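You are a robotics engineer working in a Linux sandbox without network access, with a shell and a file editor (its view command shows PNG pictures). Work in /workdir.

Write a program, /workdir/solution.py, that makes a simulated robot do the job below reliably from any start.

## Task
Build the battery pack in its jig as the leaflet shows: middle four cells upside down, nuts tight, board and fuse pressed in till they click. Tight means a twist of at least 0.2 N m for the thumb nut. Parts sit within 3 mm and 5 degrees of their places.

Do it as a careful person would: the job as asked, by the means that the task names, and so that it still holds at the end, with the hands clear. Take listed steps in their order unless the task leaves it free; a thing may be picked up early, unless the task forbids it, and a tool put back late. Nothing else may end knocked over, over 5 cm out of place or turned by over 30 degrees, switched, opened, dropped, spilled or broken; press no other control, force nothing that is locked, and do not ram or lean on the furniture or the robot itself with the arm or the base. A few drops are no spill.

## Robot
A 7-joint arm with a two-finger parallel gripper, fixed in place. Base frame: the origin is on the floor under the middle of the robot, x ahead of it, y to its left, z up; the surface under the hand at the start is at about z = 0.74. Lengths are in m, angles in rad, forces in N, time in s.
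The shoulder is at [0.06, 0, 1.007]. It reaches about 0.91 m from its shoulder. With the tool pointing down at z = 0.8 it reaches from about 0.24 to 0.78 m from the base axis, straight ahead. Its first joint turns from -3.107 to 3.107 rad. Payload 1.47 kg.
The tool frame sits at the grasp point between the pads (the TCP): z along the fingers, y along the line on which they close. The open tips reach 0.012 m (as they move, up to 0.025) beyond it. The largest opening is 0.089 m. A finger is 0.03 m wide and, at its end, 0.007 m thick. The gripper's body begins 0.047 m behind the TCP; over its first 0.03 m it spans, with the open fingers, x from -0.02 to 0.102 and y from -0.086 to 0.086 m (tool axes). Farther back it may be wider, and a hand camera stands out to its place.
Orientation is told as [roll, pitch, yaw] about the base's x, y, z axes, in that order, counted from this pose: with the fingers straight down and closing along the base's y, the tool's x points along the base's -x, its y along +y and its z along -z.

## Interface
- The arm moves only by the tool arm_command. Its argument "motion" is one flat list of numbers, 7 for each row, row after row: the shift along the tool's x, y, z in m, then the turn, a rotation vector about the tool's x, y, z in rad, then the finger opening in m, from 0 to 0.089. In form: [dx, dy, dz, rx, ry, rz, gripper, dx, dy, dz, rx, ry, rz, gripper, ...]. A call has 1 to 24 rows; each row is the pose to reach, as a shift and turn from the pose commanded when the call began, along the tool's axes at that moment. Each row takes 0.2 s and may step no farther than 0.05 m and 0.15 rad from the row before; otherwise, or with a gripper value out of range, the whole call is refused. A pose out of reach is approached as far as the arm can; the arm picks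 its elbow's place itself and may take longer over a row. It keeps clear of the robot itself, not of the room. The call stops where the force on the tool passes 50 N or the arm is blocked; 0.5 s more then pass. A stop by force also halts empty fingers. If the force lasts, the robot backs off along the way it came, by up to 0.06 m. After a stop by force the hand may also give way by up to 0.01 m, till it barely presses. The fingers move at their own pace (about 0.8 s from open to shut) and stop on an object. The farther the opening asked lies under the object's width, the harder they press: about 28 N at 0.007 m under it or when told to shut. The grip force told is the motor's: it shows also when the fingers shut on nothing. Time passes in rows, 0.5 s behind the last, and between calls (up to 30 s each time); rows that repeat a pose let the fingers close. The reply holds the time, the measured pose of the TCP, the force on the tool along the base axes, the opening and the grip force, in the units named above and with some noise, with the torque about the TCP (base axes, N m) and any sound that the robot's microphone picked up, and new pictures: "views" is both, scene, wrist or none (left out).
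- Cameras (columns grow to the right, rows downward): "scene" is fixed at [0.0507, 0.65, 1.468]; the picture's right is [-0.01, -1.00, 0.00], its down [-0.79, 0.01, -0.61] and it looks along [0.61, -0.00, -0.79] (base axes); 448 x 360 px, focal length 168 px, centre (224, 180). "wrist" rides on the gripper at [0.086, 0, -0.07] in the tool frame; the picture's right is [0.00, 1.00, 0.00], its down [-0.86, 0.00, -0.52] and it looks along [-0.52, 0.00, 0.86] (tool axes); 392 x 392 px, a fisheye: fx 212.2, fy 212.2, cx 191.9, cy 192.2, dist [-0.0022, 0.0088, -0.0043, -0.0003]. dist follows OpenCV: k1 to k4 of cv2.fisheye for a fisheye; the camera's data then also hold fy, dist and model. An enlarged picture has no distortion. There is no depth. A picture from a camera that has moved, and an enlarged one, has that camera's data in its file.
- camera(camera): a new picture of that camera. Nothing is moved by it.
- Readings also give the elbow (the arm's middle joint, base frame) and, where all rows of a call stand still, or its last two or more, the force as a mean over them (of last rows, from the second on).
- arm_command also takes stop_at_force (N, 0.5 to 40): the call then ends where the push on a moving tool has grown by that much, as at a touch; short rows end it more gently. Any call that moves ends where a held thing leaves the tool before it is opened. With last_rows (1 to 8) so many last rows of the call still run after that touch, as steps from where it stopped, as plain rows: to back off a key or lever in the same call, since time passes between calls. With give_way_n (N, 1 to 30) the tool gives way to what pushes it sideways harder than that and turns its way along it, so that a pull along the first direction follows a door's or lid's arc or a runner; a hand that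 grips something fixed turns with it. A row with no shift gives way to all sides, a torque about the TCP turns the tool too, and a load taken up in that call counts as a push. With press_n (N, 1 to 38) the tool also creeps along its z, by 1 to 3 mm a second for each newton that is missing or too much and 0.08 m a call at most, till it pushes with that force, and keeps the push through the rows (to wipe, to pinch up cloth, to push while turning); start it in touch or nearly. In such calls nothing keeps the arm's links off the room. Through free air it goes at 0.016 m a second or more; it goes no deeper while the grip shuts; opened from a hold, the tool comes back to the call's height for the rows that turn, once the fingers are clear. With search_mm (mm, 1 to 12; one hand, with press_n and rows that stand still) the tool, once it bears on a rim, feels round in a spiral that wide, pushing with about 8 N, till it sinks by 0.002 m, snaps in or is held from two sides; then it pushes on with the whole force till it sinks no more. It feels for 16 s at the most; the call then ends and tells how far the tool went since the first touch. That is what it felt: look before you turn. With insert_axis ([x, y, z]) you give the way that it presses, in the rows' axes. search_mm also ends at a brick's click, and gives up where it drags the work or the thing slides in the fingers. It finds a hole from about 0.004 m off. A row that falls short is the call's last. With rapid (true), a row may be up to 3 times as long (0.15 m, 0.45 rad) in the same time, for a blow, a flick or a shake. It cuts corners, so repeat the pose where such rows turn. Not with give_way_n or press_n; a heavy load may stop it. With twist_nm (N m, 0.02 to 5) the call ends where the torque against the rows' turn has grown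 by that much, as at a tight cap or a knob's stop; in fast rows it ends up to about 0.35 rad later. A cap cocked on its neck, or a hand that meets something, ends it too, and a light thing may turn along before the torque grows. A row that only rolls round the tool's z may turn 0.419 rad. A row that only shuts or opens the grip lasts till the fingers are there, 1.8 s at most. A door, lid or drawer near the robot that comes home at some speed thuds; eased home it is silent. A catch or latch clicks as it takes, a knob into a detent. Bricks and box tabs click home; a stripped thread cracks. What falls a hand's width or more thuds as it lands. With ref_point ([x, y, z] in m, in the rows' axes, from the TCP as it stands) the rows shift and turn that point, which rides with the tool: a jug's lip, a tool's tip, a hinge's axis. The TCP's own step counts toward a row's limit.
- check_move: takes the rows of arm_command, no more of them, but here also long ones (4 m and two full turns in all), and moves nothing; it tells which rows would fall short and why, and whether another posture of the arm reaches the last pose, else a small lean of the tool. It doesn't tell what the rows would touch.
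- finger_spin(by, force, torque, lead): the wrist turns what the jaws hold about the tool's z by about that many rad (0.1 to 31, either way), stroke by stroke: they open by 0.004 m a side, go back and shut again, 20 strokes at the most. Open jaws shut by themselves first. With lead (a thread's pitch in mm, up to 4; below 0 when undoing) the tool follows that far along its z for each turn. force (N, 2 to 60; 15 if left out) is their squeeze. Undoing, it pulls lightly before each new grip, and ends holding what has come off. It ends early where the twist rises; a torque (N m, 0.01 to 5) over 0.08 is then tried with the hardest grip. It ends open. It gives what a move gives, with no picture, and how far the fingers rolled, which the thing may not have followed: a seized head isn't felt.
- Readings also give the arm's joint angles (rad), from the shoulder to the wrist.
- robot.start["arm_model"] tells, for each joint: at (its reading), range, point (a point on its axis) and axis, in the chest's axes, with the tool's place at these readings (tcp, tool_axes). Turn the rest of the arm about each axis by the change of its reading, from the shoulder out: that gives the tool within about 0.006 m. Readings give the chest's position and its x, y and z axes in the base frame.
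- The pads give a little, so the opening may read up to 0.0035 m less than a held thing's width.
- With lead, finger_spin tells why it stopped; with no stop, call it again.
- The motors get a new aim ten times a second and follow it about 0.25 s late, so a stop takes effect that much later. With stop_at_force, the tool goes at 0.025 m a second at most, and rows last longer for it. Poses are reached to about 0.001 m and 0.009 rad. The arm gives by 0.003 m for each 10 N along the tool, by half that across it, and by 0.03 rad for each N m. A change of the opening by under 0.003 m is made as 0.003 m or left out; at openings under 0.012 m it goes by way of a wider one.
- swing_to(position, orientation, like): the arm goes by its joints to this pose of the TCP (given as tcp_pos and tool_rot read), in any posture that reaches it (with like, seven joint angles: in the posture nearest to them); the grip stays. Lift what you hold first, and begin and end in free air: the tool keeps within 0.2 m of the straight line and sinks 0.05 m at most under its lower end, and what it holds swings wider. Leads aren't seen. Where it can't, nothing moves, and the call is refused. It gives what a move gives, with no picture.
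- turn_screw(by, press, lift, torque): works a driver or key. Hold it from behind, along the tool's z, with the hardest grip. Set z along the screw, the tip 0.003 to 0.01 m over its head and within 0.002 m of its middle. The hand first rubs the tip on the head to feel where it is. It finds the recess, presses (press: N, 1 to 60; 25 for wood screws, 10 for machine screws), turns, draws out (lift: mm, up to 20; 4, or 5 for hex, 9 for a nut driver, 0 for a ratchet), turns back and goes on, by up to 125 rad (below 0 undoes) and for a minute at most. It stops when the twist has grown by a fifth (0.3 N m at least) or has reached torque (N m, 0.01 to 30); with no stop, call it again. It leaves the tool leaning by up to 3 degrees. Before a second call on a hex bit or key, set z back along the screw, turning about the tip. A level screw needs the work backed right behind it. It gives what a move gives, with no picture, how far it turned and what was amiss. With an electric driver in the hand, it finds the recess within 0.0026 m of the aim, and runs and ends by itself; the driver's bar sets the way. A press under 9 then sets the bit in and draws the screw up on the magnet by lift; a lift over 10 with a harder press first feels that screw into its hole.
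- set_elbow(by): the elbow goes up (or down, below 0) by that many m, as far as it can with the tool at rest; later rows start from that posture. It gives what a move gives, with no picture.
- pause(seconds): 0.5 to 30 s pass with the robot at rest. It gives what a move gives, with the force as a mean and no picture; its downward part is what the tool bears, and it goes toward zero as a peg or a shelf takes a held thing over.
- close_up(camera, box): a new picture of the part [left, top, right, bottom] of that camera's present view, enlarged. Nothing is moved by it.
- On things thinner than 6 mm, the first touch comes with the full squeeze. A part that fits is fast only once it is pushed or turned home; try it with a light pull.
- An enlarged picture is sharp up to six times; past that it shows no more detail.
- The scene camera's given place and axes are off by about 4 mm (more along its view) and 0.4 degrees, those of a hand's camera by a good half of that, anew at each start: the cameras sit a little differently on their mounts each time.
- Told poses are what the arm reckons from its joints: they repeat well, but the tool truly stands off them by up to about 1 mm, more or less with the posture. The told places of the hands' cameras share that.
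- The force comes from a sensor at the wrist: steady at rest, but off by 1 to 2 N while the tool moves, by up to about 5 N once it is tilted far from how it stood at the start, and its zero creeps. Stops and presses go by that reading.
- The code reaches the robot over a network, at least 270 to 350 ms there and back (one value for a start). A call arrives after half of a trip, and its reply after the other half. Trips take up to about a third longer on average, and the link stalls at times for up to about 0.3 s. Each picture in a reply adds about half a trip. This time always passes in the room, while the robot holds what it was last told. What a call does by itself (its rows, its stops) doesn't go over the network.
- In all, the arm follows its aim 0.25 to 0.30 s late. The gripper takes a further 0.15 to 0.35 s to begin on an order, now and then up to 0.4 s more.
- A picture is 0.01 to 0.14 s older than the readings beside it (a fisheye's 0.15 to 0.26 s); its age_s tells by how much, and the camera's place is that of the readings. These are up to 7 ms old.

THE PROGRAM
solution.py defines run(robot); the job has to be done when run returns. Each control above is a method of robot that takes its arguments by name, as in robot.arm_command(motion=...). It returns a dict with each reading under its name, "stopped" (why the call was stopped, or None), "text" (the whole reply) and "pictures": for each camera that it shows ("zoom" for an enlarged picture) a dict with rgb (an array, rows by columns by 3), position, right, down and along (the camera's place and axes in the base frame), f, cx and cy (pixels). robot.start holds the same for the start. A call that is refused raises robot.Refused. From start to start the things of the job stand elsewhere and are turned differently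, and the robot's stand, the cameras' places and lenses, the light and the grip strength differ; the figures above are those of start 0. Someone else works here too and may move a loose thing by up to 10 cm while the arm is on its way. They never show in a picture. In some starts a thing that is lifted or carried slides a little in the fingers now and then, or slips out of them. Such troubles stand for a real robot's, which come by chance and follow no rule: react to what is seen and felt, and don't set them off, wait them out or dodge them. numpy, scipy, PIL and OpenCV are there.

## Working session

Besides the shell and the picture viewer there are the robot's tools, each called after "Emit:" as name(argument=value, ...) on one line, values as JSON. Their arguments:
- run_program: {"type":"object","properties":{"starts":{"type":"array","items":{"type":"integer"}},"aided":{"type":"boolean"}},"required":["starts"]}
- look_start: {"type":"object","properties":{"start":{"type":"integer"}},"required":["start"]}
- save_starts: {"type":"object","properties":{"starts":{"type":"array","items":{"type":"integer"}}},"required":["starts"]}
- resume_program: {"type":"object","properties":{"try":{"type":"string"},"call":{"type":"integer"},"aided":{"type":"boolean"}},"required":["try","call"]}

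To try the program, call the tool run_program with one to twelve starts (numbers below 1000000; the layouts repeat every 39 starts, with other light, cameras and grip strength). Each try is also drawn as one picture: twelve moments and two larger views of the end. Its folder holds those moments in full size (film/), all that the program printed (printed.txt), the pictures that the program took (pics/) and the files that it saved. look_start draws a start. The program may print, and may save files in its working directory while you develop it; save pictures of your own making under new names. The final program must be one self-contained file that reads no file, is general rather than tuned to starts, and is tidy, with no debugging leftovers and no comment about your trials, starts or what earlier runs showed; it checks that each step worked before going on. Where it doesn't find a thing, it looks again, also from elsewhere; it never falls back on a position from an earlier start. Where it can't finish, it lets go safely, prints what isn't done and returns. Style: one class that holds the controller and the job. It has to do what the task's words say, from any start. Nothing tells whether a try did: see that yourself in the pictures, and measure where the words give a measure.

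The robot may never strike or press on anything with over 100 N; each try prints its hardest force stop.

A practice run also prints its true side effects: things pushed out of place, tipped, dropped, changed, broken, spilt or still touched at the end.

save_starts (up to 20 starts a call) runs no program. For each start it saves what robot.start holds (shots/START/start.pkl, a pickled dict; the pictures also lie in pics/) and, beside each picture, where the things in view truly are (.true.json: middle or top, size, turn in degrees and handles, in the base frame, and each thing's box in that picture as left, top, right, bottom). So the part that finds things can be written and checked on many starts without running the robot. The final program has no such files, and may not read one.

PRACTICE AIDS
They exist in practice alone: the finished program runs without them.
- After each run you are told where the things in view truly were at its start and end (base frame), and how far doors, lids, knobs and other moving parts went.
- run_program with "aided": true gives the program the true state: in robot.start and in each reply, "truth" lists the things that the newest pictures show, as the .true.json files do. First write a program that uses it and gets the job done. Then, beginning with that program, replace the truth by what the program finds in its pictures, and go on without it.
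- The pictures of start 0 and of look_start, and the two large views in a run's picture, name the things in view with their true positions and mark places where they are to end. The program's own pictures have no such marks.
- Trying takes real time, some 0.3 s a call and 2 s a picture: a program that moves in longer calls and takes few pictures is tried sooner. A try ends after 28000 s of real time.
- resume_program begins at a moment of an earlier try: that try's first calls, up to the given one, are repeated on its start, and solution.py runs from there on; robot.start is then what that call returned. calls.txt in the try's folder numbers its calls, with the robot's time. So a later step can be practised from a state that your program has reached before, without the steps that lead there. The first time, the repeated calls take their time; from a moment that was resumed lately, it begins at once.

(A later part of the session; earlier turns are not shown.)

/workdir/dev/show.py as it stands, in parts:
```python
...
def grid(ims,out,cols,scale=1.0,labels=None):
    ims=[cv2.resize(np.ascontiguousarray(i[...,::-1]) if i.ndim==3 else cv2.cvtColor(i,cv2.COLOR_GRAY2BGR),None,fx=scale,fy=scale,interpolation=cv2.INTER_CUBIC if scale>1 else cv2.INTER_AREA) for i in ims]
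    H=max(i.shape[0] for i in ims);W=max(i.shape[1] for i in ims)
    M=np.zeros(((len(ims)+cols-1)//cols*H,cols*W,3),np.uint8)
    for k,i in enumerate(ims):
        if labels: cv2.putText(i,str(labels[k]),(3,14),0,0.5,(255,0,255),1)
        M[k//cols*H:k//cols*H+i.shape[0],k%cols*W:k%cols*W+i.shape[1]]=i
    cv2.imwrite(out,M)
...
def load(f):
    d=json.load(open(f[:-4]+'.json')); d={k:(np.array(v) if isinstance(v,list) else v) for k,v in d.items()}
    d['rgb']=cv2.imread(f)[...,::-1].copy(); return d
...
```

```bash
cd /workdir && cat src/2_parts.py
```

```text
# ---------------------------------------------------------------- the parts
#
# A part has marks (points, with the colours that they show) to find it by, and edges to measure it
# by. An edge point is a row: place, tangent, outward direction and the colour step that is expected
# from outside to inside (ANY where it isn't known). All sizes here are in mm.

MAT, GREY, DARK, RED, ORANGE, YELLOW, BLUE, TEAL, OTHER = (1 << k for k in range(9))
ANY = np.zeros(3)
BRIGHTER = np.ones(3) / 3
REDDER = np.array([1.0, -0.6, -0.4])
BLUER = np.array([0.0, -1.0, 1.0])
PALER = np.array([0.0, 0.4, 0.6])

POCKETS = [(x, y) for x in np.arange(-62.5, 63, 25) for y in (12.5, -12.5)]
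STUDS = (-96, 96)


def but(colours):
    return 511 & ~colours


def grid(xs, ys, zs):
    return np.array([(x, y, z) for x in xs for y in ys for z in zs], float) * MM


def circle(radius, z, count=8):
    return np.c_[radius * np.cos(turns(count)), radius * np.sin(turns(count)), np.full(count, z)] * MM


def border(hx, hy, z, nx, ny):
    return np.vstack([grid(np.linspace(-hx, hx, nx), (-hy, hy), [z]),
                      grid((-hx, hx), np.linspace(-hy, hy, ny + 2)[1:-1], [z])])


def edge_rows(points, tangent, outward, step):
    return np.hstack([np.broadcast_to(v, points.shape) for v in (points * MM, tangent, outward, step)])


def line(a, b, outward, step, count):
    a, b = np.array(a, float), np.array(b, float)
    points = a + np.outer(np.arange(1, count + 1) / (count + 1), b - a)
    return edge_rows(points, (b - a) / norm(b - a), outward, step)


def ring(x, y, z, radius, step, count=16):
    out = circle(1 / MM, 0, count)
    return edge_rows(out * radius + [x, y, z], np.cross([0, 0, 1], out), out, step)


def rect(x0, x1, y0, y1, z, step, nx, ny):
    return np.vstack([line((x0, y0, z), (x1, y0, z), (0, -1, 0), step, nx),
                      line((x0, y1, z), (x1, y1, z), (0, 1, 0), step, nx),
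                      line((x0, y0, z), (x0, y1, z), (-1, 0, 0), step, ny),
                      line((x1, y0, z), (x1, y1, z), (1, 0, 0), step, ny)])


def outline(low, high, eye, step, counts):
    """The edges of a block that stand against the background; counts for those along x, y and z."""
    ends, rows = np.array([low, high], float), [np.zeros((0, 12))]
    for k in np.nonzero(counts)[0]:
        i, j = (k + 1) % 3, (k + 2) % 3
        for si, sj in ((0, 0), (0, 1), (1, 0), (1, 1)):
            a, b, out = ends[0].copy(), ends[1].copy(), np.zeros(3)
            a[i] = b[i] = ends[si, i]
            a[j] = b[j] = ends[sj, j]
            out[i], out[j] = 2 * si - 1, 2 * sj - 1
            if ((eye - a)[i] * out[i] > 0) != ((eye - a)[j] * out[j] > 0):
                rows.append(line(a, b, out, step, counts[k]))
    return np.vstack(rows)


def flanks(x, y, z0, z1, radius, eye, step, count):
    """The two lines along which an upright cylinder stands against the background."""
    way = eye[:2] - [x, y]
    if norm(way) < 1.5 * radius:
        return np.zeros((0, 12))
    angles = np.arctan2(way[1], way[0]) + np.array([-1, 1]) * np.arccos(radius / norm(way))
    outs = np.c_[np.cos(angles), np.sin(angles), [0, 0]]
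    return np.vstack([line(o * radius + [x, y, z0], o * radius + [x, y, z1], o, step, count) for o in outs])


def facing(rows, eye):
    return rows[((eye * MM - rows[:, :3]) * rows[:, 6:9]).sum(1) > 0]


def jig_edges(eye):
    rows = [rect(104, 111, -26, 26, 25.8, REDDER, 2, 14)]
    rows += [ring(x, y, 25.8, 12.1, -BRIGHTER, 12) for x, y in POCKETS]
    for k, x in zip((-1, 1), STUDS):
        rows += [flanks(x, 0, 68, 90, 2.9, eye, ANY, 6), ring(x, 0, 62.8, 5.9, ANY, 12),
                 line((-105, 28 * k, 25.8), (105, 28 * k, 25.8), (0, k, 0), ANY, 20)]
    return rows


def cell_end(z, plus):
    if plus:
        return [ring(0, 0, z, 9.55, REDDER, 24), ring(0, 0, z, 4.3, PALER, 12)]
    return [ring(0, 0, z, 7.2, BRIGHTER, 24)]


def cell_edges(eye, plus_up):
    rows = [flanks(0, 0, 2, 68, 10.45, eye, ANY, 14)]
    for z, plus, seen in ((69.6, plus_up, eye[2] > 80), (0.4, not plus_up, eye[2] < -10)):
        rows += cell_end(z, plus) if seen else [facing(ring(0, 0, z, 10.3, ANY, 24), eye)]
    return rows


def upper_edges(eye):
    return [outline((-112, -28, 0), (112, 28, 14), eye, ANY, (24, 8, 0)),
            rect(104, 111, -26, 26, 14, REDDER, 2, 12),
            rect(-75, 23.8, -25, 25, 14, ANY, 10, 8), rect(26.2, 75, -25, 25, 14, ANY, 5, 8),
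            *[ring(x, 0, 14, 3.55, ANY, 10) for x in STUDS]]


def strip_edges(eye, half):
    rows = [rect(-half, half, -23.9, 23.9, 1.4, REDDER, int(half / 2), 12)]
    if abs(eye[1]) > 0.1 * eye[2]:
        y = np.sign(eye[1])
        rows += [line((-5.5, y, 20), (5.5, y, 20), (0, 0, 1), -BRIGHTER, 8),
                 line((8 * y, y, 4), (8 * y, y, 17), (y, 0, 0), -BRIGHTER, 6),
                 line((-8 * y, y, 4), (-8 * y, y, 17), (-y, 0, 0), -BRIGHTER, 6)]
    return rows


def lid_edges(eye):
    return [outline((-112, -28, 0), (112, 28, 5), eye, ANY, (24, 8, 0)),
            rect(105, 111, -26, 26, 5, np.array([0, -1, 0]), 2, 12),
            *[rect(x - 9.6, x + 9.6, -2.6, 2.6, 5, ANY, 6, 2) for x in (-25, 50)],
            *[ring(x, 0, 5, 3.55, ANY, 10) for x in STUDS]]


def nut_edges(eye):
    return [ring(0, 0, 15, 12.1, ANY, 28), ring(0, 0, 15, 3.35, ANY, 14)]


def board_edges(eye):
    rows = [outline((-52, -22, 4), (52, 22, 5.6), eye, BLUER, (22, 10, 0))]
    rows += [line((-23, 13.1 * k, 18.8), (1, 13.1 * k, 18.8), (0, k, 0), BRIGHTER, 6) for k in (-1, 1)]
    rows += [rect(x - 8, x + 8, y - 0.8, y + 0.8, 10.8, np.array([1, 0, -0.3]), 4, 1)
             for x in (-37.5, 37.5) for y in (-3.5, 3.5)]
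    return rows


def fuse_edges(eye):
    rows = [outline((-2.0, -9.2, 6.6), (2.0, 9.2, 16.5), eye, REDDER, (0, 0, 8))]
    head = outline((-2.6, -9.55, 16.7), (2.6, 9.55, 18.9), eye, REDDER, (3, 12, 0))
    rows.append(head[head[:, 8] > 0])
    for y in (-4.6, 4.6):
        blade = outline((-0.3, y - 2.65, 0), (0.3, y + 2.65, 6.5), eye, ANY, (0, 4, 4))
        blade = blade[blade[:, 8] <= 0]
        rows.append(blade[~hides(box(-2.1, 2.1, -9.3, 9.3, 6.5, 19), eye * MM, blade[:, :3])])
    return rows


def leaflet_edges(eye):
    return [line((-215, 0, 2), (215, 0, 2), (0, -1, 0), BRIGHTER, 30),
            *[line((215 * k, 0, 2), (215 * k, 70, 133), (k, 0, 0), BRIGHTER, 10) for k in (-1, 1)]]


def part(name, edges, solids, marks, width=0.0, symmetry=1):
    return SimpleNamespace(name=name, edges=edges, solids=solids, marks=marks, width=width * MM,
                           symmetry=symmetry, top=max(m[2] + h[2] for m, h, _ in solids))


def strip(name, half):
    return part(name, lambda eye: strip_edges(eye, half),
                [box(-half, half, -24, 24, 0, 1.5), box(-8, 8, -1, 1, 0, 20)],
                [(border(half - 4, 20, 1.5, int(half / 5), 3), ORANGE),
                 (grid((-half - 4, half + 4), (-16, -8, 0, 8, 16), [1.5]), but(ORANGE)),
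                 (grid(np.linspace(6 - half, half - 6, 6), (-28, 28), [1.5]), but(ORANGE))], 2, 2)


def cell(name, plus_up, end_marks):
    return part(name, lambda eye: cell_edges(eye, plus_up), [box(-10.5, 10.5, -10.5, 10.5, 0, 70, 10.5)],
                end_marks, 21, 0)


JIG = part("jig", jig_edges,
           [box(-140, 140, -40, 40, -8, 5), box(-120, 120, -37, 37, 0, 12), box(-112, 112, -28, 28, 0, 26),
            *[box(x - 6, x + 6, -6, 6, 0, 63, 6) for x in STUDS],
            *[box(x - 3, x + 3, -3, 3, 0, 93, 3) for x in STUDS]],
           [(grid([107.5], (-20, -14, 14, 20), [26]), RED),
            (grid((-104, -84, 84), (-20, -14, 14, 20), [26]), DARK),
            (grid((-132, 132), (-14, -7, 7, 14), [0]), GREY),
            (grid((-90, -45, 0, 45, 90), (-56, 56), [5]), but(DARK))])
LEAFLET = part("leaflet", leaflet_edges,
               [box(-218, 218, 0.53 * z - 1, 160, z, z + 30) for z in range(0, 270, 30)],
               [(grid(np.linspace(-190, 190, 9), [4], [8]), GREY),
                (np.vstack([grid((-207, 207), [0.53 * z], [z]) for z in (15, 35, 55, 75)]), GREY),
                (grid(np.linspace(-200, 200, 11), [-14], [0]), MAT),
                (np.vstack([grid((-230, 230), [0.53 * z - 4], [z]) for z in (5, 20, 35)]), MAT)])
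TRAY = part("tray", lambda eye: [outline((-87, -66, 0), (87, 66, 21), eye, BRIGHTER, (20, 16, 0))],
            [box(-87, 87, -66, 66, 0, 21)],
            [(border(82, 61, 21, 7, 4), GREY), (grid((-42, 0, 42), (-21, 21), [21]), but(MAT)),
             (grid((-98, 98), (-40, -20, 0, 20, 40), [10]), but(GREY)),
             (grid((-60, -30, 0, 30, 60), (-77, 77), [10]), but(GREY))], symmetry=2)
REST = part("lid rest", None, [box(-90, 150, -20, 20, -18, 0)], [])
CELL = cell("cell", True, [(circle(7, 70), RED), (circle(1.5, 70, 4), GREY), (circle(13.5, 70), but(RED))])
TURNED_CELL = cell("upside-down cell", False,
                   [(circle(4.5, 70), GREY), (circle(9, 70), DARK | TEAL), (circle(13.5, 70), MAT | TEAL | DARK)])
LYING_CELL_MARKS = [(grid([-9], (-5, 5), np.linspace(6, 64, 8)), TEAL),
                    (grid([0], (-15, 15), np.linspace(6, 64, 6)), but(TEAL)),
                    (grid([0], (-4, 4), (-9, 79)), but(TEAL))]
UPPER = part("upper cell holder", upper_edges, [box(-112, 112, -28, 28, 0, 14)],
             [(grid([107.5], (-20, -10, 0, 10, 20), [14]), RED),
              (grid((-106, -85, 85), (-21, -12, 12, 21), [14]), GREY),
              (grid((-50, -25, 0, 50), [0], [9]), GREY),
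              (border(121, 37, 7, 8, 2), but(GREY))], 56)
LONG_STRIP, SHORT_STRIP = strip("long copper strip", 48.2), strip("short copper strip", 23.2)
LID = part("clamp lid", lid_edges, [box(-112, 112, -28, 28, 0, 5)],
           [(grid([108], (-20, -10, 0, 10, 20), [5]), RED),
            (grid(np.linspace(-106, 96, 8), (-21, 21), [5]), YELLOW),
            (border(119, 35, 3, 8, 2), but(YELLOW))], 56)
NUT = part("thumb nut", nut_edges, [box(-13, 13, -13, 13, 0, 15, 13)],
           [(circle(8.5, 15, 10), YELLOW), (circle(17, 15, 10), but(YELLOW | GREY))], 26, 0)
BOARD = part("circuit board", board_edges,
             [box(-52, 52, -22, 22, 0, 5.6), box(-23, 1, -13.1, 13.1, 0, 18.8), box(9.5, 19.5, -12, 12, 0, 14.8)],
             [(np.vstack([grid((-47, -36, 36, 47), (-17, 17), [5.6]), grid((-48, 48), (-10, 10), [5.6])]), BLUE),
              (grid((-19, -11, -3), (-9, 0, 9), [17]), GREY), (grid([14.5], (-8, -3, 3, 8), [14.8]), DARK),
              (border(57, 27, 4, 6, 2), but(BLUE))], 26.2)
FUSE = part("fuse", fuse_edges, [box(-2.8, 2.8, -9.6, 9.6, 6.5, 19), box(-0.4, 0.4, -7.3, 7.3, 0, 6.5)],
            [(grid([-2], (-6.5, 0, 6.5), (9, 12.5, 16.5)), ORANGE), (grid([0], (-4.6, 4.6), (1.8, 3.6)), GREY),
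             (np.vstack([grid([0], (-13.5, 13.5), (9, 16)), grid([0], (-5, 5), (1.5, 23))]), but(ORANGE))], 19, 2)

FUSE_LYING = pose(z=2.2 * MM) @ pitch(87.5) @ pose(z=-12 * MM)
CELL_LYING = pose(z=10.5 * MM) @ LYING @ pose(z=-35 * MM)

# The ways in which things are looked for: part, its pose over the surface, heights of that surface,
# marks, and the number of equal turns (0 where it is round).
SOUGHT = [(LEAFLET, np.eye(4), [0], LEAFLET.marks, 1), (JIG, np.eye(4), [8], JIG.marks, 1),
          (TRAY, np.eye(4), [0], TRAY.marks, 2), (UPPER, np.eye(4), [0], UPPER.marks, 1),
          (LID, np.eye(4), [18, 0], LID.marks, 1), (BOARD, np.eye(4), [0], BOARD.marks, 1),
          (LONG_STRIP, np.eye(4), [0], LONG_STRIP.marks, 2), (SHORT_STRIP, np.eye(4), [0], SHORT_STRIP.marks, 2),
          (NUT, np.eye(4), [0], NUT.marks, 0), (FUSE, FUSE_LYING, [0], FUSE.marks, 1),
          (CELL, np.eye(4), [3], CELL.marks, 0), (TURNED_CELL, np.eye(4), [0], TURNED_CELL.marks, 0),
          (CELL, CELL_LYING, [0], LYING_CELL_MARKS, 2)]
```

```bash
cd /workdir && cat src/3_vision.py && cat dev/base.py dev/show.py
```

```text
# ---------------------------------------------------------------- pictures

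MAT_COLOUR = np.array([76, 130, 102]) / 255
PLAN_REACH = 0.42


def camera_pose(picture):
    T = np.eye(4)
    T[:3, :3] = Rotation.from_matrix(np.c_[picture["right"], picture["down"], picture["along"]]).as_matrix()
    T[:3, 3] = picture["position"]
    return T


def make_view(picture, camera):
    return SimpleNamespace(image=picture["rgb"].astype(np.float32) / 255, camera=camera, blockers=[],
                           f=np.array([picture["f"], picture.get("fy", picture["f"])]),
                           centre=np.array([picture["cx"], picture["cy"]]) - 0.5,
                           dist=picture["dist"] if picture.get("model") == "fisheye" else None)


def bent(dist, angle):
    return np.polyval([*dist[::-1], 1], angle ** 2)


def project(view, points):
    p = (points - view.camera[:3, 3]) @ view.camera[:3, :3]
    if view.dist is None:
        return view.centre + view.f * p[..., :2] / np.maximum(p[..., 2:], 1e-6)
    radius = norm(p[..., :2], axis=-1, keepdims=True) + 1e-12
    angle = np.arctan2(radius, p[..., 2:])
    return view.centre + view.f * p[..., :2] / radius * angle * bent(view.dist, np.minimum(angle, 1.3))


def rays(view, pixels):
    """Unit rays through these pixels, in the camera's axes."""
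    xy = (pixels - view.centre) / view.f
    radius = norm(xy, axis=-1, keepdims=True) + 1e-12
    angle = np.arctan(radius) if view.dist is None else radius / bent(view.dist, radius / bent(view.dist, radius))
    return np.concatenate([xy / radius * np.sin(angle), np.cos(angle)], -1)


def in_picture(view, points):
    pixels = project(view, points)
    inside = (pixels > 4).all(-1) & (pixels < np.array(view.image.shape[1::-1]) - 5).all(-1)
    return inside if view.dist is None else inside & (norm(pixels - view.centre, axis=-1) < 1.0 * view.f[0])


def in_sight(view, points, owner=None):
    """Which points are in the picture and hidden by nothing that is known, but for their owner."""
    seen = in_picture(view, points)
    for thing, T, solids in view.blockers:
        if thing is not owner or thing is None:
            back = inv(T)
            eye, local = apply(back, view.camera[:3, 3]), apply(back, points)
            for solid in solids:
                seen &= ~hides(solid, eye, local)
    return seen


def colours_of(image):
    """The colour class of each pixel, with the green mat as the standard for cast and exposure."""
    r, g, b = np.moveaxis(image, -1, 0)
    green = (g > 1.3 * r) & (g > 1.08 * b) & (g > 0.2)
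    if green.sum() > 2000:
        image = image * (MAT_COLOUR / np.median(image[green], 0)).astype(np.float32)
    hue, strength, value = np.moveaxis(cv2.cvtColor(image, cv2.COLOR_RGB2HSV), -1, 0)
    classes = np.array([RED, ORANGE, YELLOW, OTHER, MAT, TEAL, BLUE, OTHER, RED], np.uint16)
    colours = classes[np.digitize(hue, [11, 36, 70, 115, 170, 203, 250, 330])]
    colours[strength < 0.23] = GREY
    colours[(value < 0.2) | ((value < 0.38) & (strength < 0.3))] = DARK
    return colours


def plan_of(view, hidden):
    """The picture's colours laid out on the table's plane, a mm to a pixel; 0 where nothing shows."""
    steps = np.arange(-PLAN_REACH, PLAN_REACH, MM)
    x, y = np.meshgrid(steps + view.camera[0, 3], steps + view.camera[1, 3], indexing="ij")
    pixels = project(view, np.stack([x, y, np.full_like(x, TABLE)], -1)).astype(np.float32)
    shown = cv2.remap((~hidden).astype(np.uint8), pixels, None, cv2.INTER_NEAREST) > 0
    image = cv2.remap(cv2.GaussianBlur(view.image, (0, 0), 0.5), pixels, None, cv2.INTER_LINEAR)
    colours = colours_of(image * shown[..., None]) * shown
    colours[[0, -1]] = colours[:, [0, -1]] = 0
    return colours


def match(view, marks, spots, yaws):
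    """How well marks (at their true heights) agree with the view's plan, for each spot and yaw."""
    eye, score = view.camera[:3, 3], 1.0
    for points, colours in marks:
        turned = (points[:, 0] + 1j * points[:, 1]) * np.exp(1j * yaws)[:, None]
        scale = (eye[2] - TABLE) / np.maximum(eye[2] - points[:, 2], 0.01) / MM
        at = (turned + (spots - eye[:2]) @ [[1], [1j]]) * scale + (PLAN_REACH / MM + 0.5) * (1 + 1j)
        last = len(view.plan) - 1
        shown = view.plan[np.clip(at.real, 0, last).astype(int), np.clip(at.imag, 0, last).astype(int)]
        score = score * ((shown & colours) > 0).sum(1) / np.maximum((shown > 0).sum(1), 0.75 * len(points))
    return score


def candidates(view, marks, rest, symmetry, least):
    """Poses, best first, at which the marks of a thing resting in this way agree with the view."""
    marks = [(apply(rest, points), colours) for points, colours in marks]
    (anchor, *_), colour = marks[0]
    size = max(norm(points[:, :2], axis=1).max() for points, _ in marks)
    stride = int(np.clip(size / 0.012, 2, 6))
    area = (view.plan & colour > 0).astype(np.uint8)
    if size > 0.03:
        area -= cv2.erode(area, np.ones((19, 19), np.uint8))
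    eye = view.camera[:3, 3]
    seeds = np.argwhere(area[::stride, ::stride]) * stride * MM - PLAN_REACH
    seeds = seeds * (eye[2] - anchor[2]) / (eye[2] - TABLE) + eye[:2]
    count = int(np.clip(size / 0.0012, 24, 120)) // symmetry if symmetry else 1
    yaws = np.repeat(turns(count) / max(symmetry, 1), len(seeds))
    arm = (anchor[0] + 1j * anchor[1]) * np.exp(1j * yaws)
    spots, score = np.tile(seeds, (count, 1)) - np.c_[arm.real, arm.imag], np.ones(len(yaws))
    for group in marks:
        score = score * match(view, [group], spots, yaws)
        spots, yaws, score = spots[score > least], yaws[score > least], score[score > least]
    found = []
    while len(score) and len(found) < 20:
        best = score.argmax()
        near = norm(spots - spots[best], axis=1) < max(0.5 * size, 0.012)
        turn = wrap((yaws - yaws[best]) * symmetry) / max(symmetry, 1)
        alike = near & (score > 0.85 * score[best]) & (np.abs(turn) < 0.4)
        found.append((score[best], pose(*spots[alike].mean(0), 0, yaws[best] + turn[alike].mean()) @ rest))
        spots, yaws, score = spots[~near], yaws[~near], score[~near]
    return found


def trace(view, thing, T, reach):
    """Seeks a thing's edges in a view, within reach (m) of where the pose T puts them.

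    Gives the edge points that are in sight, for each the normal (camera axes) of the plane of sight
    through the edge that was found, and whether one was found.
    """
    eye = view.camera[:3, 3]
    rows = np.vstack(thing.part.edges(apply(inv(T), eye) / MM))
    rows = rows[in_sight(view, apply(T, rows[:, :3]), thing)]
    if not len(rows):
        return rows[:, :3], rows[:, :3], np.zeros(0, bool)
    points = apply(T, rows[:, :3])
    pixels = project(view, points)
    along = project(view, points + 1e-4 * rows[:, 3:6] @ T[:3, :3].T) - pixels
    along /= norm(along, axis=1, keepdims=True) + 1e-12
    across = along[:, ::-1] * [1, -1]
    outward = project(view, points + 1e-4 * rows[:, 6:9] @ T[:3, :3].T) - pixels
    across *= np.where((outward * across).sum(1, keepdims=True) < 0, -1, 1)
    reach = max(1.5, reach * view.f[0] / norm(points - eye, axis=1).mean())
    offsets = np.arange(-reach - 1.5, reach + 1.6, 0.5)
    at = pixels[:, None] + offsets[:, None] * across[:, None]
    profile = sum(cv2.remap(view.image, (at + k * along[:, None]).astype(np.float32), None, cv2.INTER_CUBIC)
                  for k in (-1, 0, 1)) / 3
    step, offsets = profile[:, :-4] - profile[:, 4:], offsets[3:-3]
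    step = np.where(rows[:, 9:].any(1)[:, None], (step * rows[:, None, 9:]).sum(2), norm(step, axis=2) / 1.7)
    before, here, after = step[:, :-2], step[:, 1:-1], step[:, 2:]
    peaks = here * (here >= before) * (here > after)
    best = np.arange(len(rows)), (peaks * np.exp(-0.5 * (offsets / reach) ** 2)).argmax(1)
    bend = np.minimum(before[best] - 2 * here[best] + after[best], -1e-6)
    hit = pixels + (offsets[best[1]] + np.clip((before[best] - after[best]) / bend, -1, 1) / 4)[:, None] * across
    normals = np.cross(rays(view, hit - along), rays(view, hit + along))
    return rows[:, :3], normals / (norm(normals, axis=1, keepdims=True) + 1e-12), peaks[best] > 0.035


def misses(view, T, points, normals):
    """By how many pixels points miss their planes of sight, and how a twist of the base frame about
    its origin changes that."""
    points, normals = apply(T, points), normals @ view.camera[:3, :3].T
    way = points - view.camera[:3, 3]
    scale = view.f[0] / norm(way, axis=1)
    return (way * normals).sum(1) * scale, points, normals * scale[:, None]


def slopes(frame, points, normals):
    """The change of the misses with a twist of the points in this frame."""
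    return np.c_[normals @ frame[:3, :3], np.cross(points - frame[:3, 3], normals) @ frame[:3, :3]]


def weights(view, miss, found, points, reach):
    width = np.maximum(0.6, 0.35 * reach * view.f[0] / norm(points - view.camera[:3, 3], axis=1))
    return found / (1 + (miss / width) ** 2) ** 2 / width ** 2


def fit(views, thing, T, slack, reach=0.004, frame=None):
    """Fits a thing's edges to views, from the pose T on. Gives the pose and the share of edges met.

    slack tells how far it may shift and turn on each axis of the frame (else: level, at the thing).
    """
    frame = pose(*T[:3, 3]) if frame is None else frame
    stiffness, change = 1 / np.maximum(slack, 1e-7) ** 2, np.zeros(6)
    start, back = inv(frame) @ T, []
    for reach in np.geomspace(reach, 0.0005, 4):
        traces = [trace(view, thing, T, reach) for view in views]
        for _ in range(4):
            normal, pull, met = np.diag(stiffness), -stiffness * change, []
            for view, (local, normals, found) in zip(views, traces):
                miss, points, normals = misses(view, T, local, normals)
                J = slopes(frame @ pose(*change[:3]), points, normals)
                w = weights(view, miss, found, points, reach)
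                normal, pull = normal + J.T @ (J * w[:, None]), pull - J.T @ (w * miss)
                met += list(found & (np.abs(miss) < 0.6 + view.f[0] / 1500))
            change = change + np.linalg.solve(normal, pull)
            T = frame @ twist(change) @ start
    return T, sum(met) / max(len(met), 15)


def fit_mount(views, jig):
    """Fits the jig's pose and the error of the camera's mount to views from several sides.

    Each view also gets a small error of its own, as the arm doesn't stand quite where it reckons.
    """
    told, T, error = [view.camera for view in views], jig.pose, np.zeros((len(views) + 1, 6))
    slack = np.r_[[0.01] * 3, 1e-7, 1e-7, 0.05, [0.0015] * 3, [0.003] * 3,
                  np.tile([0.0002] * 3 + [0.0003] * 3, len(views))]
    for reach in (0.004, 0.003, 0.002, 0.001, 0.0006, 0.0005):
        traces = [trace(view, jig, T, reach) for view in views]
        for _ in range(4):
            normal, pull, met = np.diag(1 / slack ** 2), -np.r_[np.zeros(6), error.ravel()] / slack ** 2, []
            for k, (view, (local, normals, found)) in enumerate(zip(views, traces)):
                miss, points, normals = misses(view, T, local, normals)
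                J = np.zeros((len(miss), len(slack)))
                J[:, :6] = slopes(T, points, normals)
                J[:, 6:12] = J[:, 12 + 6 * k:18 + 6 * k] = -slopes(view.camera, points, normals)
                w = weights(view, miss, found, points, reach)
                normal, pull = normal + J.T @ (J * w[:, None]), pull - J.T @ (w * miss)
                met += list(found & (np.abs(miss) < 1))
            change = np.linalg.solve(normal, pull)
            T, error = T @ twist(change[:6]), error + change[6:].reshape(-1, 6)
            for view, camera, own in zip(views, told, error[1:]):
                view.camera = camera @ twist(error[0] + own)
    print('mount', (error * 1000).round(2))  #DBG
    return T, twist(error[0]), np.mean(met)

import numpy as np, cv2, pickle
from scipy.spatial.transform import Rotation as Rot
R0=np.diag([-1.,1.,-1.])
def Rz(a): return Rot.from_rotvec([0,0,a]).as_matrix()
def Ry(a): return Rot.from_rotvec([0,a,0]).as_matrix()
def wrap(a): return (a+np.pi)%(2*np.pi)-np.pi
def ori(head,tilt=0.):
    "head: azimuth of tool x (camera side); tilt>0: camera side up"
    return Rz(head+np.pi)@R0@Ry(tilt)
CAM=np.array([0.086,0,-0.07]); ALONG=np.array([-0.5176,0,0.8556])
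def project(pic,P):
    d=np.asarray(P,float)-pic['position']
    x,y,z=d@pic['right'],d@pic['down'],d@pic['along']
    if pic.get('model')=='fisheye':
        r=np.hypot(x,y)+1e-12; th=np.arctan2(r,z); k=pic['dist']; t2=th*th
        s=th*(1+t2*(k[0]+t2*(k[1]+t2*(k[2]+t2*k[3]))))/r
        return np.stack([pic['cx']-.5+pic['f']*x*s,pic['cy']-.5+pic['fy']*y*s],-1)
    return np.stack([pic['cx']-.5+pic['f']*x/z,pic['cy']-.5+pic['f']*y/z],-1)
def ray(pic,uv):
    uv=np.asarray(uv,float)+.5
    x=(uv[...,0]-pic['cx'])/pic['f']; y=(uv[...,1]-pic['cy'])/pic.get('fy',pic['f'])
    if pic.get('model')=='fisheye':
        td=np.hypot(x,y)+1e-12; th=td.copy(); k=pic['dist']
        for _ in range(6):
            t2=th*th; th=td/(1+t2*(k[0]+t2*(k[1]+t2*(k[2]+t2*k[3]))))
        x,y,z=x/td*np.sin(th),y/td*np.sin(th),np.cos(th)
    else: z=np.ones_like(x)
    d=x[...,None]*pic['right']+y[...,None]*pic['down']+z[...,None]*pic['along']
    return d/np.linalg.norm(d,axis=-1,keepdims=True)
def on_plane(pic,uv,z):
    d=ray(pic,uv); return pic['position']+d*((z-pic['position'][2])/d[...,2])[...,None]
class Arm:
    def __init__(s,robot):
        s.robot=robot; s.log=[]; s.take(robot.start); s.grip=0.089
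    def take(s,r):
        s.r=r
        if 'tcp_pos' in r:
            s.p=np.array(r['tcp_pos']); s.R=Rot.from_euler('xyz',r['tool_rot']).as_matrix()@R0
            s.q=np.array(r['joint angles'])
        return r
    def go(s,p=None,R=None,grip=None,step=0.045,turn=0.14,hold=0,**kw):
        p=s.p if p is None else np.array(p,float); R=s.R if R is None else R
        if grip is not None: s.grip=grip
        while True:
            d=s.R.T@(p-s.p); w=Rot.from_matrix(s.R.T@R).as_rotvec()
            n=int(max(1,np.ceil(np.linalg.norm(d)/step),np.ceil(np.linalg.norm(w)/turn)))
            rows=[[*(d*k/n),*(w*k/n),s.grip] for k in range(1,n+1)]
            rows+=[rows[-1]]*hold
            r=s.take(s.robot.arm_command(motion=[float(v) for row in rows[:24] for v in row],**kw))
            if r['stopped'] or n<=24: break
        print('go t=%.1f'%r['t'],'err mm',np.round((s.p-p)*1000,1),'rot',np.round(Rot.from_matrix(s.R@R.T).as_rotvec(),4),'F',r['contact_force'],'gap',r['finger_gap'],r['gripper_force'],'q',s.q,r['stopped'] or '')
        return r
    def swing(s,p,R,like=None):
        e=Rot.from_matrix(R@R0.T).as_euler('xyz')
        kw={} if like is None else {'like':[float(v) for v in like]}
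        r=s.take(s.robot.swing_to(position=[float(v) for v in p],orientation=[float(v) for v in e],**kw))
        print('swing t=%.1f'%r['t'],'err mm',np.round((s.p-p)*1000,1),'rot',np.round(Rot.from_matrix(s.R@R.T).as_rotvec(),4),s.q,r['stopped'] or '')
        return r
    def shot(s,tag=''):
        r=s.robot.camera(camera='wrist'); s.pic=r['pictures']['wrist']; s.keep(tag,s.pic,r); return s.pic
    def zoom(s,P,half,tag='',camera='wrist'):
        pic=s.pic if camera=='wrist' else s.robot.start['pictures']['scene']
        u,v=project(pic,P)
        H,W=pic['rgb'].shape[:2]
        box=[int(max(0,u-half)),int(max(0,v-half)),int(min(W,u+half)),int(min(H,v+half))]
        r=s.robot.close_up(camera=camera,box=box); s.keep(tag,r['pictures']['zoom'],r); return r['pictures']['zoom']
    def keep(s,tag,pic,r):
        s.log.append(dict(tag=tag,pic=pic,p=s.p.copy(),R=s.R.copy(),q=s.q.copy(),gap=s.r['finger_gap'],truth=r.get('truth')))
    def dump(s): pickle.dump(s.log,open('log.pkl','wb'))
    def view(s,P,head,dist,tilt=np.radians(31.2)):
        R=ori(head,tilt); p=np.array(P)-R@(ALONG*dist+CAM); return p,R
def rodr(w):
    return cv2.Rodrigues(np.asarray(w,float))[0]
class Kin:
    def __init__(s,start):
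        m=start['arm_model']; C=np.array(start['chest axes']).T; o=np.array(start['chest position'])
        s.at=np.array(m['at']); s.lim=np.array(m['range']); s.pt=np.array(m['point'])@C.T+o; s.ax=np.array(m['axis'])@C.T
        s.ax/=np.linalg.norm(s.ax,axis=1,keepdims=True)
        s.tcp=C@m['tcp']+o; s.Rt=Rot.from_matrix(C@np.array(m['tool_axes']).T).as_matrix()
    def fk(s,q):
        R=np.eye(3); t=np.zeros(3); P=np.zeros((7,3)); A=np.zeros((7,3))
        for i in range(7):
            P[i]=R@s.pt[i]+t; A[i]=R@s.ax[i]
            R=R@rodr(s.ax[i]*(q[i]-s.at[i])); t=P[i]-R@s.pt[i]
        return R@s.tcp+t,R@s.Rt,P,A
    def ik(s,p,R,q=None):
        if q is None:
            w=p-0.25*R[:,2]; az=np.arctan2(w[1],w[0]-0.06)
            q=np.array([az,0.1,0,1.9,0,1.1,wrap(az-np.arctan2(-R[0,1],R[1,1])-np.pi)])
        q=np.array(q,float)
        for it in range(60):
            t,Rq,P,A=s.fk(q)
            e=np.r_[p-t,0.3*cv2.Rodrigues(R@Rq.T)[0].ravel()]
            J=np.r_[np.cross(A,t-P).T,0.3*A.T]
            Ji=J.T@np.linalg.inv(J@J.T+1e-4*np.eye(6))
            pull=np.array([0,0,-q[2],0,-0.3*q[4],0,0])*(0.5 if it<40 else 0)
            dq=Ji@e+pull-Ji@(J@pull)
            q+=dq*min(1,0.4/(abs(dq).max()+1e-9))
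            q[6]=wrap(q[6]); q[:6]=np.clip(q[:6],s.lim[:6,0]+0.05,s.lim[:6,1]-0.05)
            if abs(dq).max()<2e-3: break
        return q,np.linalg.norm(e)
def fly(a,p,R):
    if not hasattr(a,'kin'): a.kin=Kin(a.robot.start)
    q,e=a.kin.ik(np.array(p,float),R); print('ik',q.round(2),round(e,4))
    return a.swing(np.array(p,float),R,q)
import sys,pickle,cv2,numpy as np
def grid(ims,out,cols,scale=1.0,labels=None):
    ims=[cv2.resize(np.ascontiguousarray(i[...,::-1]) if i.ndim==3 else cv2.cvtColor(i,cv2.COLOR_GRAY2BGR),None,fx=scale,fy=scale,interpolation=cv2.INTER_CUBIC if scale>1 else cv2.INTER_AREA) for i in ims]
    H=max(i.shape[0] for i in ims);W=max(i.shape[1] for i in ims)
    M=np.zeros(((len(ims)+cols-1)//cols*H,cols*W,3),np.uint8)
    for k,i in enumerate(ims):
        if labels: cv2.putText(i,str(labels[k]),(3,14),0,0.5,(255,0,255),1)
        M[k//cols*H:k//cols*H+i.shape[0],k%cols*W:k%cols*W+i.shape[1]]=i
    cv2.imwrite(out,M)
if __name__=='__main__':
    L=pickle.load(open(sys.argv[1]+'/log.pkl','rb'))
    sel=sys.argv[4:]
    idx=[i for i,e in enumerate(L) if e['tag'] in sel or str(i) in sel or sel==['all']]
    grid([L[i]['pic']['rgb'] for i in idx],'/workdir/pics/a.png',int(sys.argv[2]),float(sys.argv[3]),[f"{i} {L[i]['tag']}" for i in idx])
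import json,glob
def load(f):
    d=json.load(open(f[:-4]+'.json')); d={k:(np.array(v) if isinstance(v,list) else v) for k,v in d.items()}
    d['rgb']=cv2.imread(f)[...,::-1].copy(); return d
def loadrun(run): return [load(f) for f in sorted(glob.glob(run+'/pics/*.png'))]
```

View /workdir/start0/pics/000_scene.png

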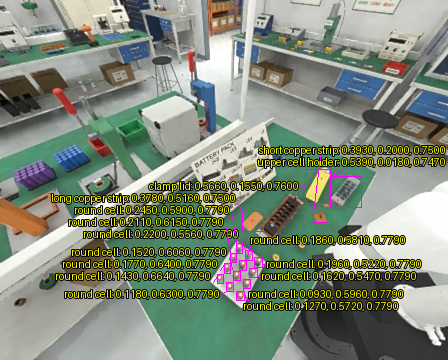

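```bash
cd /workdir && ls shots/0 shots/0/pics runs runs/004_start0 && cat dev/e2.py && python3 - <<'E'
import pickle,json
s=pickle.load(open('shots/0/start.pkl','rb'))
print({k:(v if k not in('pictures','text') else '...') for k,v in s.items()})
print({k:v for k,v in s['pictures']['wrist'].items() if k!='rgb'})
t=json.load(open('shots/0/pics/000_scene.true.json')) if __import__('os').path.exists('shots/0/pics/000_scene.true.json') else None
print(json.dumps(t)[:2500])
E
```

```text
runs:
002_start1
003_start0
004_start0
005_start0
006_start0

runs/004_start0:
calls.txt
film
film.png
log.pkl
pics
printed.txt
solution.py

shots/0:
pics
start.pkl

shots/0/pics:
000_scene.json
000_scene.png
000_scene.true.json
000_wrist.json
000_wrist.png
000_wrist.true.json
def run(robot):
    a=Arm(robot); np.set_printoptions(suppress=True,linewidth=200)
    H=np.array([0.392,0.381,0.775]); az=np.arctan2(H[1],H[0]-0.06)
    fly(a,H+[0,0,0.15],ori(az))
    p0,Rr=a.p.copy(),a.R.copy()
    def step(row,n=1,**kw):
        r=a.take(robot.arm_command(motion=(row+[0.089])*n,**kw))
        print(row,'->',np.round(Rr.T@(a.p-p0)*1000,1),np.round(Rot.from_matrix(Rr.T@a.R).as_rotvec()*1000,0),r['t'])
        return r
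    print(step([0,0,0,0,0,0])['text'])
    for k in range(4): step([0.0004,0,0,0,0,0])
    for k in range(4): step([-0.0004,0,0,0,0,0])
    for k in range(4): step([0,0.0004,0,0,0,0])
    for k in range(4): step([0,-0.0004,0,0,0,0])
    for k in range(4): step([0,0,0,0,0,0.003])
    for k in range(4): step([0,0,0,0,0,-0.003])
    step([0,0,0.03,0,0,0]); step([0,0,0,0,0,0]); step([0,0,0,0,0,0],5); step([0,0,-0.03,0,0,0]);step([0,0,0,0,0,0])
    step([0.03,0,0,0,0,0]); step([0,0,0,0,0,0]); step([-0.03,0,0,0,0,0]);step([0,0,0,0,0,0])
    for dh,tilt,dist in ((0,31.2,0.26),(0,0,0.26),(1.57,0,0.26),(2.7,0,0.26),(-1.57,0,0.26),(-2.7,0,0.26),(0,10,0.35),(1.0,25,0.25),(-1.0,25,0.25),(0,-15,0.28)):
        p,R=a.view(H,az+dh,dist,np.radians(tilt)); fly(a,p,R); robot.pause(seconds=0.5); a.take(robot.pause(seconds=0.5)); a.shot('cal'); a.zoom(H,70,'calz')
    p,R=a.view(H+[-0.2,0,0],az,0.3,0); fly(a,p,R)
    for g in (0.089,0.056,0.021,0.0):
        a.go(grip=g,hold=6); a.shot('fing'); r=robot.close_up(camera='wrist',box=[92,160,292,360]); a.keep('fingz',r['pictures']['zoom'],r)
    a.go(grip=0.089,hold=6)
    ax=np.array([0.7071,-0.7071,0])
    for tag,P,head,tilt,dist,half in (('stud',H+ax*0.095+[0,0,0.035],az,75,0.2,50),('pock',H,az,31.2,0.2,33),('board',[0.767,0.294,0.748],-0.2,75,0.25,50),('board',[0.767,0.294,0.748],1.2,65,0.22,55),('board',[0.767,0.294,0.748],0.4,31.2,0.17,36),('upper',[0.539,0.018,0.75],0.3,31.2,0.17,70),('upper',[0.539,0.018,0.75],0.7,70,0.22,50),('lid',[0.65,0.09,0.76],0.7,70,0.25,50),('fuse',[0.454,0.146,0.743],0.3,70,0.22,33),('short',[0.393,0.2,0.75],1.2,70,0.22,33),('tray',[0.169,0.593,0.8],1.4,31.2,0.22,90)):
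        p,R=a.view(P,head,dist,np.radians(tilt))
        a.go(np.r_[a.p[:2],0.95]); fly(a,np.r_[p[:2],0.95],R); a.go(p,R,hold=2); a.shot(tag); a.zoom(P,half,tag+'z')
    a.dump()
{'stopped': None, 'text': '...', 't': 0.0, 'tcp_pos': [0.1414, 0.3706, 1.0024], 'tool_rot': [-0.001, 0.0, 0.0], 'contact_force': [0.0, 0.0, 0.0], 'ft_torque': [0.0, 0.0, 0.0], 'finger_gap': 0.0889, 'gripper_force': 0.1, 'joint angles': [1.363, -0.325, -0.007, 2.267, -0.003, 1.199, -1.784], 'elbow': [0.0509, -0.0429, 1.301], 'chest position': [-0.0002, -0.0001, 1.0071], 'chest axes': [[1.0, 0.0, 0.0], [0.0, 1.0, 0.0], [0.0, 0.0, 1.0]], 'pictures': '...', 'arm_model': {'at': [1.3624, -0.32515, -0.00698, 2.26771, -0.00279, 1.19939, -1.78442], 'range': [[-3.05433, 3.05433], [-2.02458, 2.05949], [-3.05433, 3.05433], [-0.05236, 3.15905], [-3.05433, 3.05433], [-1.65806, 3.10669], [-3.05433, 3.05433]], 'point': [[0.06, 0.0, 0.0], [0.06, 0.0, 0.0], [0.0406, -0.0916, 0.2776], [0.0513, -0.043, 0.2944], [0.1253, 0.2963, 0.2423], [0.1253, 0.2963, 0.2423], [0.1414, 0.3705, 0.1452]], 'axis': [[0.0, 0.0, 1.0], [-0.9784, 0.2069, 0.0], [-0.0661, -0.3126, 0.9476], [-0.977, 0.2134, 0.0022], [0.198, 0.9105, -0.3631], [-0.9772, 0.2124, -0.0003], [0.0003, -0.0002, -1.0]], 'slides': [False, False, False, False, False, False, False], 'tcp': [0.1415, 0.3705, -0.0046], 'tool_axes': [[-1.0, 0.0003, -0.0003], [0.0003, 1.0, -0.0002], [0.0003, -0.0002, -1.0]]}}
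{'position': array([0.0553, 0.3706, 1.0733]), 'right': array([-1.e-03,  1.e+00,  4.e-04]), 'down': array([8.556e-01, 7.000e-04, 5.176e-01]), 'along': array([ 0.5176,  0.0009, -0.8556]), 'f': 212.2, 'cx': 191.9, 'cy': 192.2, 'fy': 212.2, 'dist': array([-0.0022,  0.0088, -0.0043, -0.0003]), 'model': 'fisheye', 'age_s': 0.201}
{"time_s": 0.0, "things": [{"name": "round cell", "centre": [0.093, 0.596, 0.779], "size": [0.021, 0.021, 0.07], "yaw": -106.0, "tilt": 0, "foot_top_z": [0.744, 0.814], "box": [236, 291, 244, 300]}, {"name": "round cell", "centre": [0.127, 0.572, 0.779], "size": [0.021, 0.021, 0.07], "yaw": -59.0, "tilt": 0, "foot_top_z": [0.744, 0.814], "box": [243, 279, 250, 288]}, {"name": "round cell", "centre": [0.162, 0.547, 0.779], "size": [0.021, 0.021, 0.07], "yaw": -12.0, "tilt": 0, "foot_top_z": [0.744, 0.814], "box": [249, 268, 257, 277]}, {"name": "round cell", "centre": [0.196, 0.522, 0.779], "size": [0.021, 0.021, 0.07], "yaw": -105.0, "tilt": 0, "foot_top_z": [0.744, 0.814], "box": [254, 257, 262, 267]}, {"name": "round cell", "centre": [0.118, 0.63, 0.779], "size": [0.021, 0.021, 0.07], "yaw": -58.0, "tilt": 0, "foot_top_z": [0.744, 0.814], "box": [226, 282, 233, 291]}, {"name": "round cell", "centre": [0.152, 0.606, 0.779], "size": [0.021, 0.021, 0.07], "yaw": -11.0, "tilt": 0, "foot_top_z": [0.744, 0.814], "box": [233, 271, 240, 280]}, {"name": "round cell", "centre": [0.186, 0.581, 0.779], "size": [0.021, 0.021, 0.07], "yaw": -104.0, "tilt": 0, "foot_top_z": [0.744, 0.814], "box": [239, 260, 246, 270]}, {"name": "round cell", "centre": [0.22, 0.556, 0.779], "size": [0.021, 0.021, 0.07], "yaw": -57.0, "tilt": 0, "foot_top_z": [0.744, 0.814], "box": [245, 250, 252, 260]}, {"name": "round cell", "centre": [0.143, 0.664, 0.779], "size": [0.021, 0.021,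 0.07], "yaw": -10.0, "tilt": 0, "foot_top_z": [0.744, 0.814], "box": [217, 274, 223, 283]}, {"name": "round cell", "centre": [0.177, 0.64, 0.779], "size": [0.021, 0.021, 0.07], "yaw": -103.0, "tilt": 0, "foot_top_z": [0.744, 0.814], "box": [224, 263, 230, 273]}, {"name": "round cell", "centre": [0.211, 0.615, 0.779], "size": [0.021, 0.021, 0.07], "yaw": -56.0, "tilt": 0, "foot_top_z": [0.744, 0.814], "box": [230, 253, 236, 262]}, {"name": "round cell", "centre": [0.245, 0.59, 0.779], "size": [0.021, 0.021, 0.07], "yaw": -9.0, "tilt": 0, "foot_top_z": [0.744, 0.814], "box": [236, 243, 242, 253]}, {"name": "upper cell holder", "centre": [0.539, 0.018, 0.747], "size": [0.224, 0.056, 0.014], "yaw": 132.0, "tilt": 0, "foot_top_z": [0.74, 0.754], "box": [330, 176, 361, 207]}, {"name": "long copper strip", "centre": [0.378, 0.516, 0.75], "size": [0.096, 0.048, 0.02], "yaw": 134.0, "tilt": 0, "foot_top_z": [0.74, 0.76], "box": [242, 211, 263, 231]}, {"name": "short copper strip", "centre": [0.393, 0.2, 0.75], "size": 
```

```bash
cd /workdir && python3 - <<'E'
import pickle,sys
sys.path.insert(0,'dev')
from show import *
L=pickle.load(open('runs/004_start0/log.pkl','rb'))
print([(i,e['tag']) for i,e in enumerate(L)])
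idx=[i for i,e in enumerate(L) if e['pic'].get('model')=='fisheye'][:16]
grid([L[i]['pic']['rgb'] for i in idx],'pics/a.png',4,0.9,[f"{i} {L[i]['tag']}" for i in idx])
E
cat dev/e1.py; cat runs/004_start0/calls.txt | head -20
```

```text
[(0, 'leaf'), (1, 'leafz'), (2, 'leafz'), (3, 'leafz'), (4, 'leafz'), (5, 'leafz'), (6, 'leafz'), (7, 'leafz'), (8, 'leafz'), (9, 'leafz'), (10, 'leafz'), (11, 'leafz'), (12, 'leafz'), (13, 'holder'), (14, 'holderz'), (15, 'holder'), (16, 'holderz'), (17, 'holder'), (18, 'holderz'), (19, 'upper'), (20, 'upperz'), (21, 'upper'), (22, 'upperz'), (23, 'upper'), (24, 'upperz'), (25, 'lid'), (26, 'lidz'), (27, 'lid'), (28, 'lidz'), (29, 'lid'), (30, 'lidz'), (31, 'long'), (32, 'longz'), (33, 'long'), (34, 'longz'), (35, 'long'), (36, 'longz'), (37, 'short'), (38, 'shortz'), (39, 'short'), (40, 'shortz'), (41, 'short'), (42, 'shortz'), (43, 'nut'), (44, 'nutz'), (45, 'nut'), (46, 'nutz'), (47, 'nut'), (48, 'nutz'), (49, 'fuse'), (50, 'fusez'), (51, 'fuse'), (52, 'fusez'), (53, 'fuse'), (54, 'fusez'), (55, 'board'), (56, 'boardz'), (57, 'board'), (58, 'boardz'), (59, 'board'), (60, 'boardz'), (61, 'tray'), (62, 'trayz'), (63, 'tray'), (64, 'trayz'), (65, 'tray'), (66, 'trayz')]
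def run(robot):
    a=Arm(robot)
    a.go(a.p+[0.1,-0.05,0.05])
    a.go(a.p,ori(np.radians(180-80)))
    a.go(a.p,ori(np.radians(42)))
    p,R=a.view([0.55,0.54,0.84],np.radians(42),0.33,np.radians(80))
    a.go(p,R); a.shot('leaf')
    for r0 in (70,130,190):
        for c0 in (70,130,190,250):
            r=robot.close_up(camera='wrist',box=[c0,r0,c0+76,r0+76]); a.keep('leafz',r['pictures']['zoom'],r)
    things=dict(holder=[0.392,0.381,0.775],upper=[0.539,0.018,0.754],lid=[0.566,0.155,0.763],long=[0.378,0.516,0.745],short=[0.393,0.2,0.745],nut=[0.264,0.328,0.755],fuse=[0.454,0.146,0.743],board=[0.767,0.294,0.745],tray=[0.169,0.593,0.8])
    for k,P in things.items():
        az=np.arctan2(P[1],P[0]-0.06)
        for head,tilt in ((az,31.2),(az+1.2,0),(az-1.2,0)):
            if k=='board' and tilt==0: tilt=10
            dist=0.26 if k in('holder','upper','lid','tray') else 0.2
            p,R=a.view(P,head,dist,np.radians(tilt))
            a.go(p,R); a.shot(k)
            a.zoom(P,dict(holder=105,upper=100,lid=100,long=60,short=40,nut=33,fuse=33,board=65,tray=90)[k],k+'z')
    a.dump()
1 1.4 s arm_command
2 4.3 s arm_command
3 6.8 s arm_command
4 9.9 s arm_command
5 10.4 s camera
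6 11.0 s close_up
7 11.6 s close_up
8 12.1 s close_up
9 12.7 s close_up
10 13.2 s close_up
11 13.8 s close_up
12 14.4 s close_up
13 15.0 s close_up
14 15.6 s close_up
15 16.1 s close_up
16 16.7 s close_up
17 17.3 s close_up
18 20.4 s arm_command
19 20.8 s camera
20 21.3 s close_up
```

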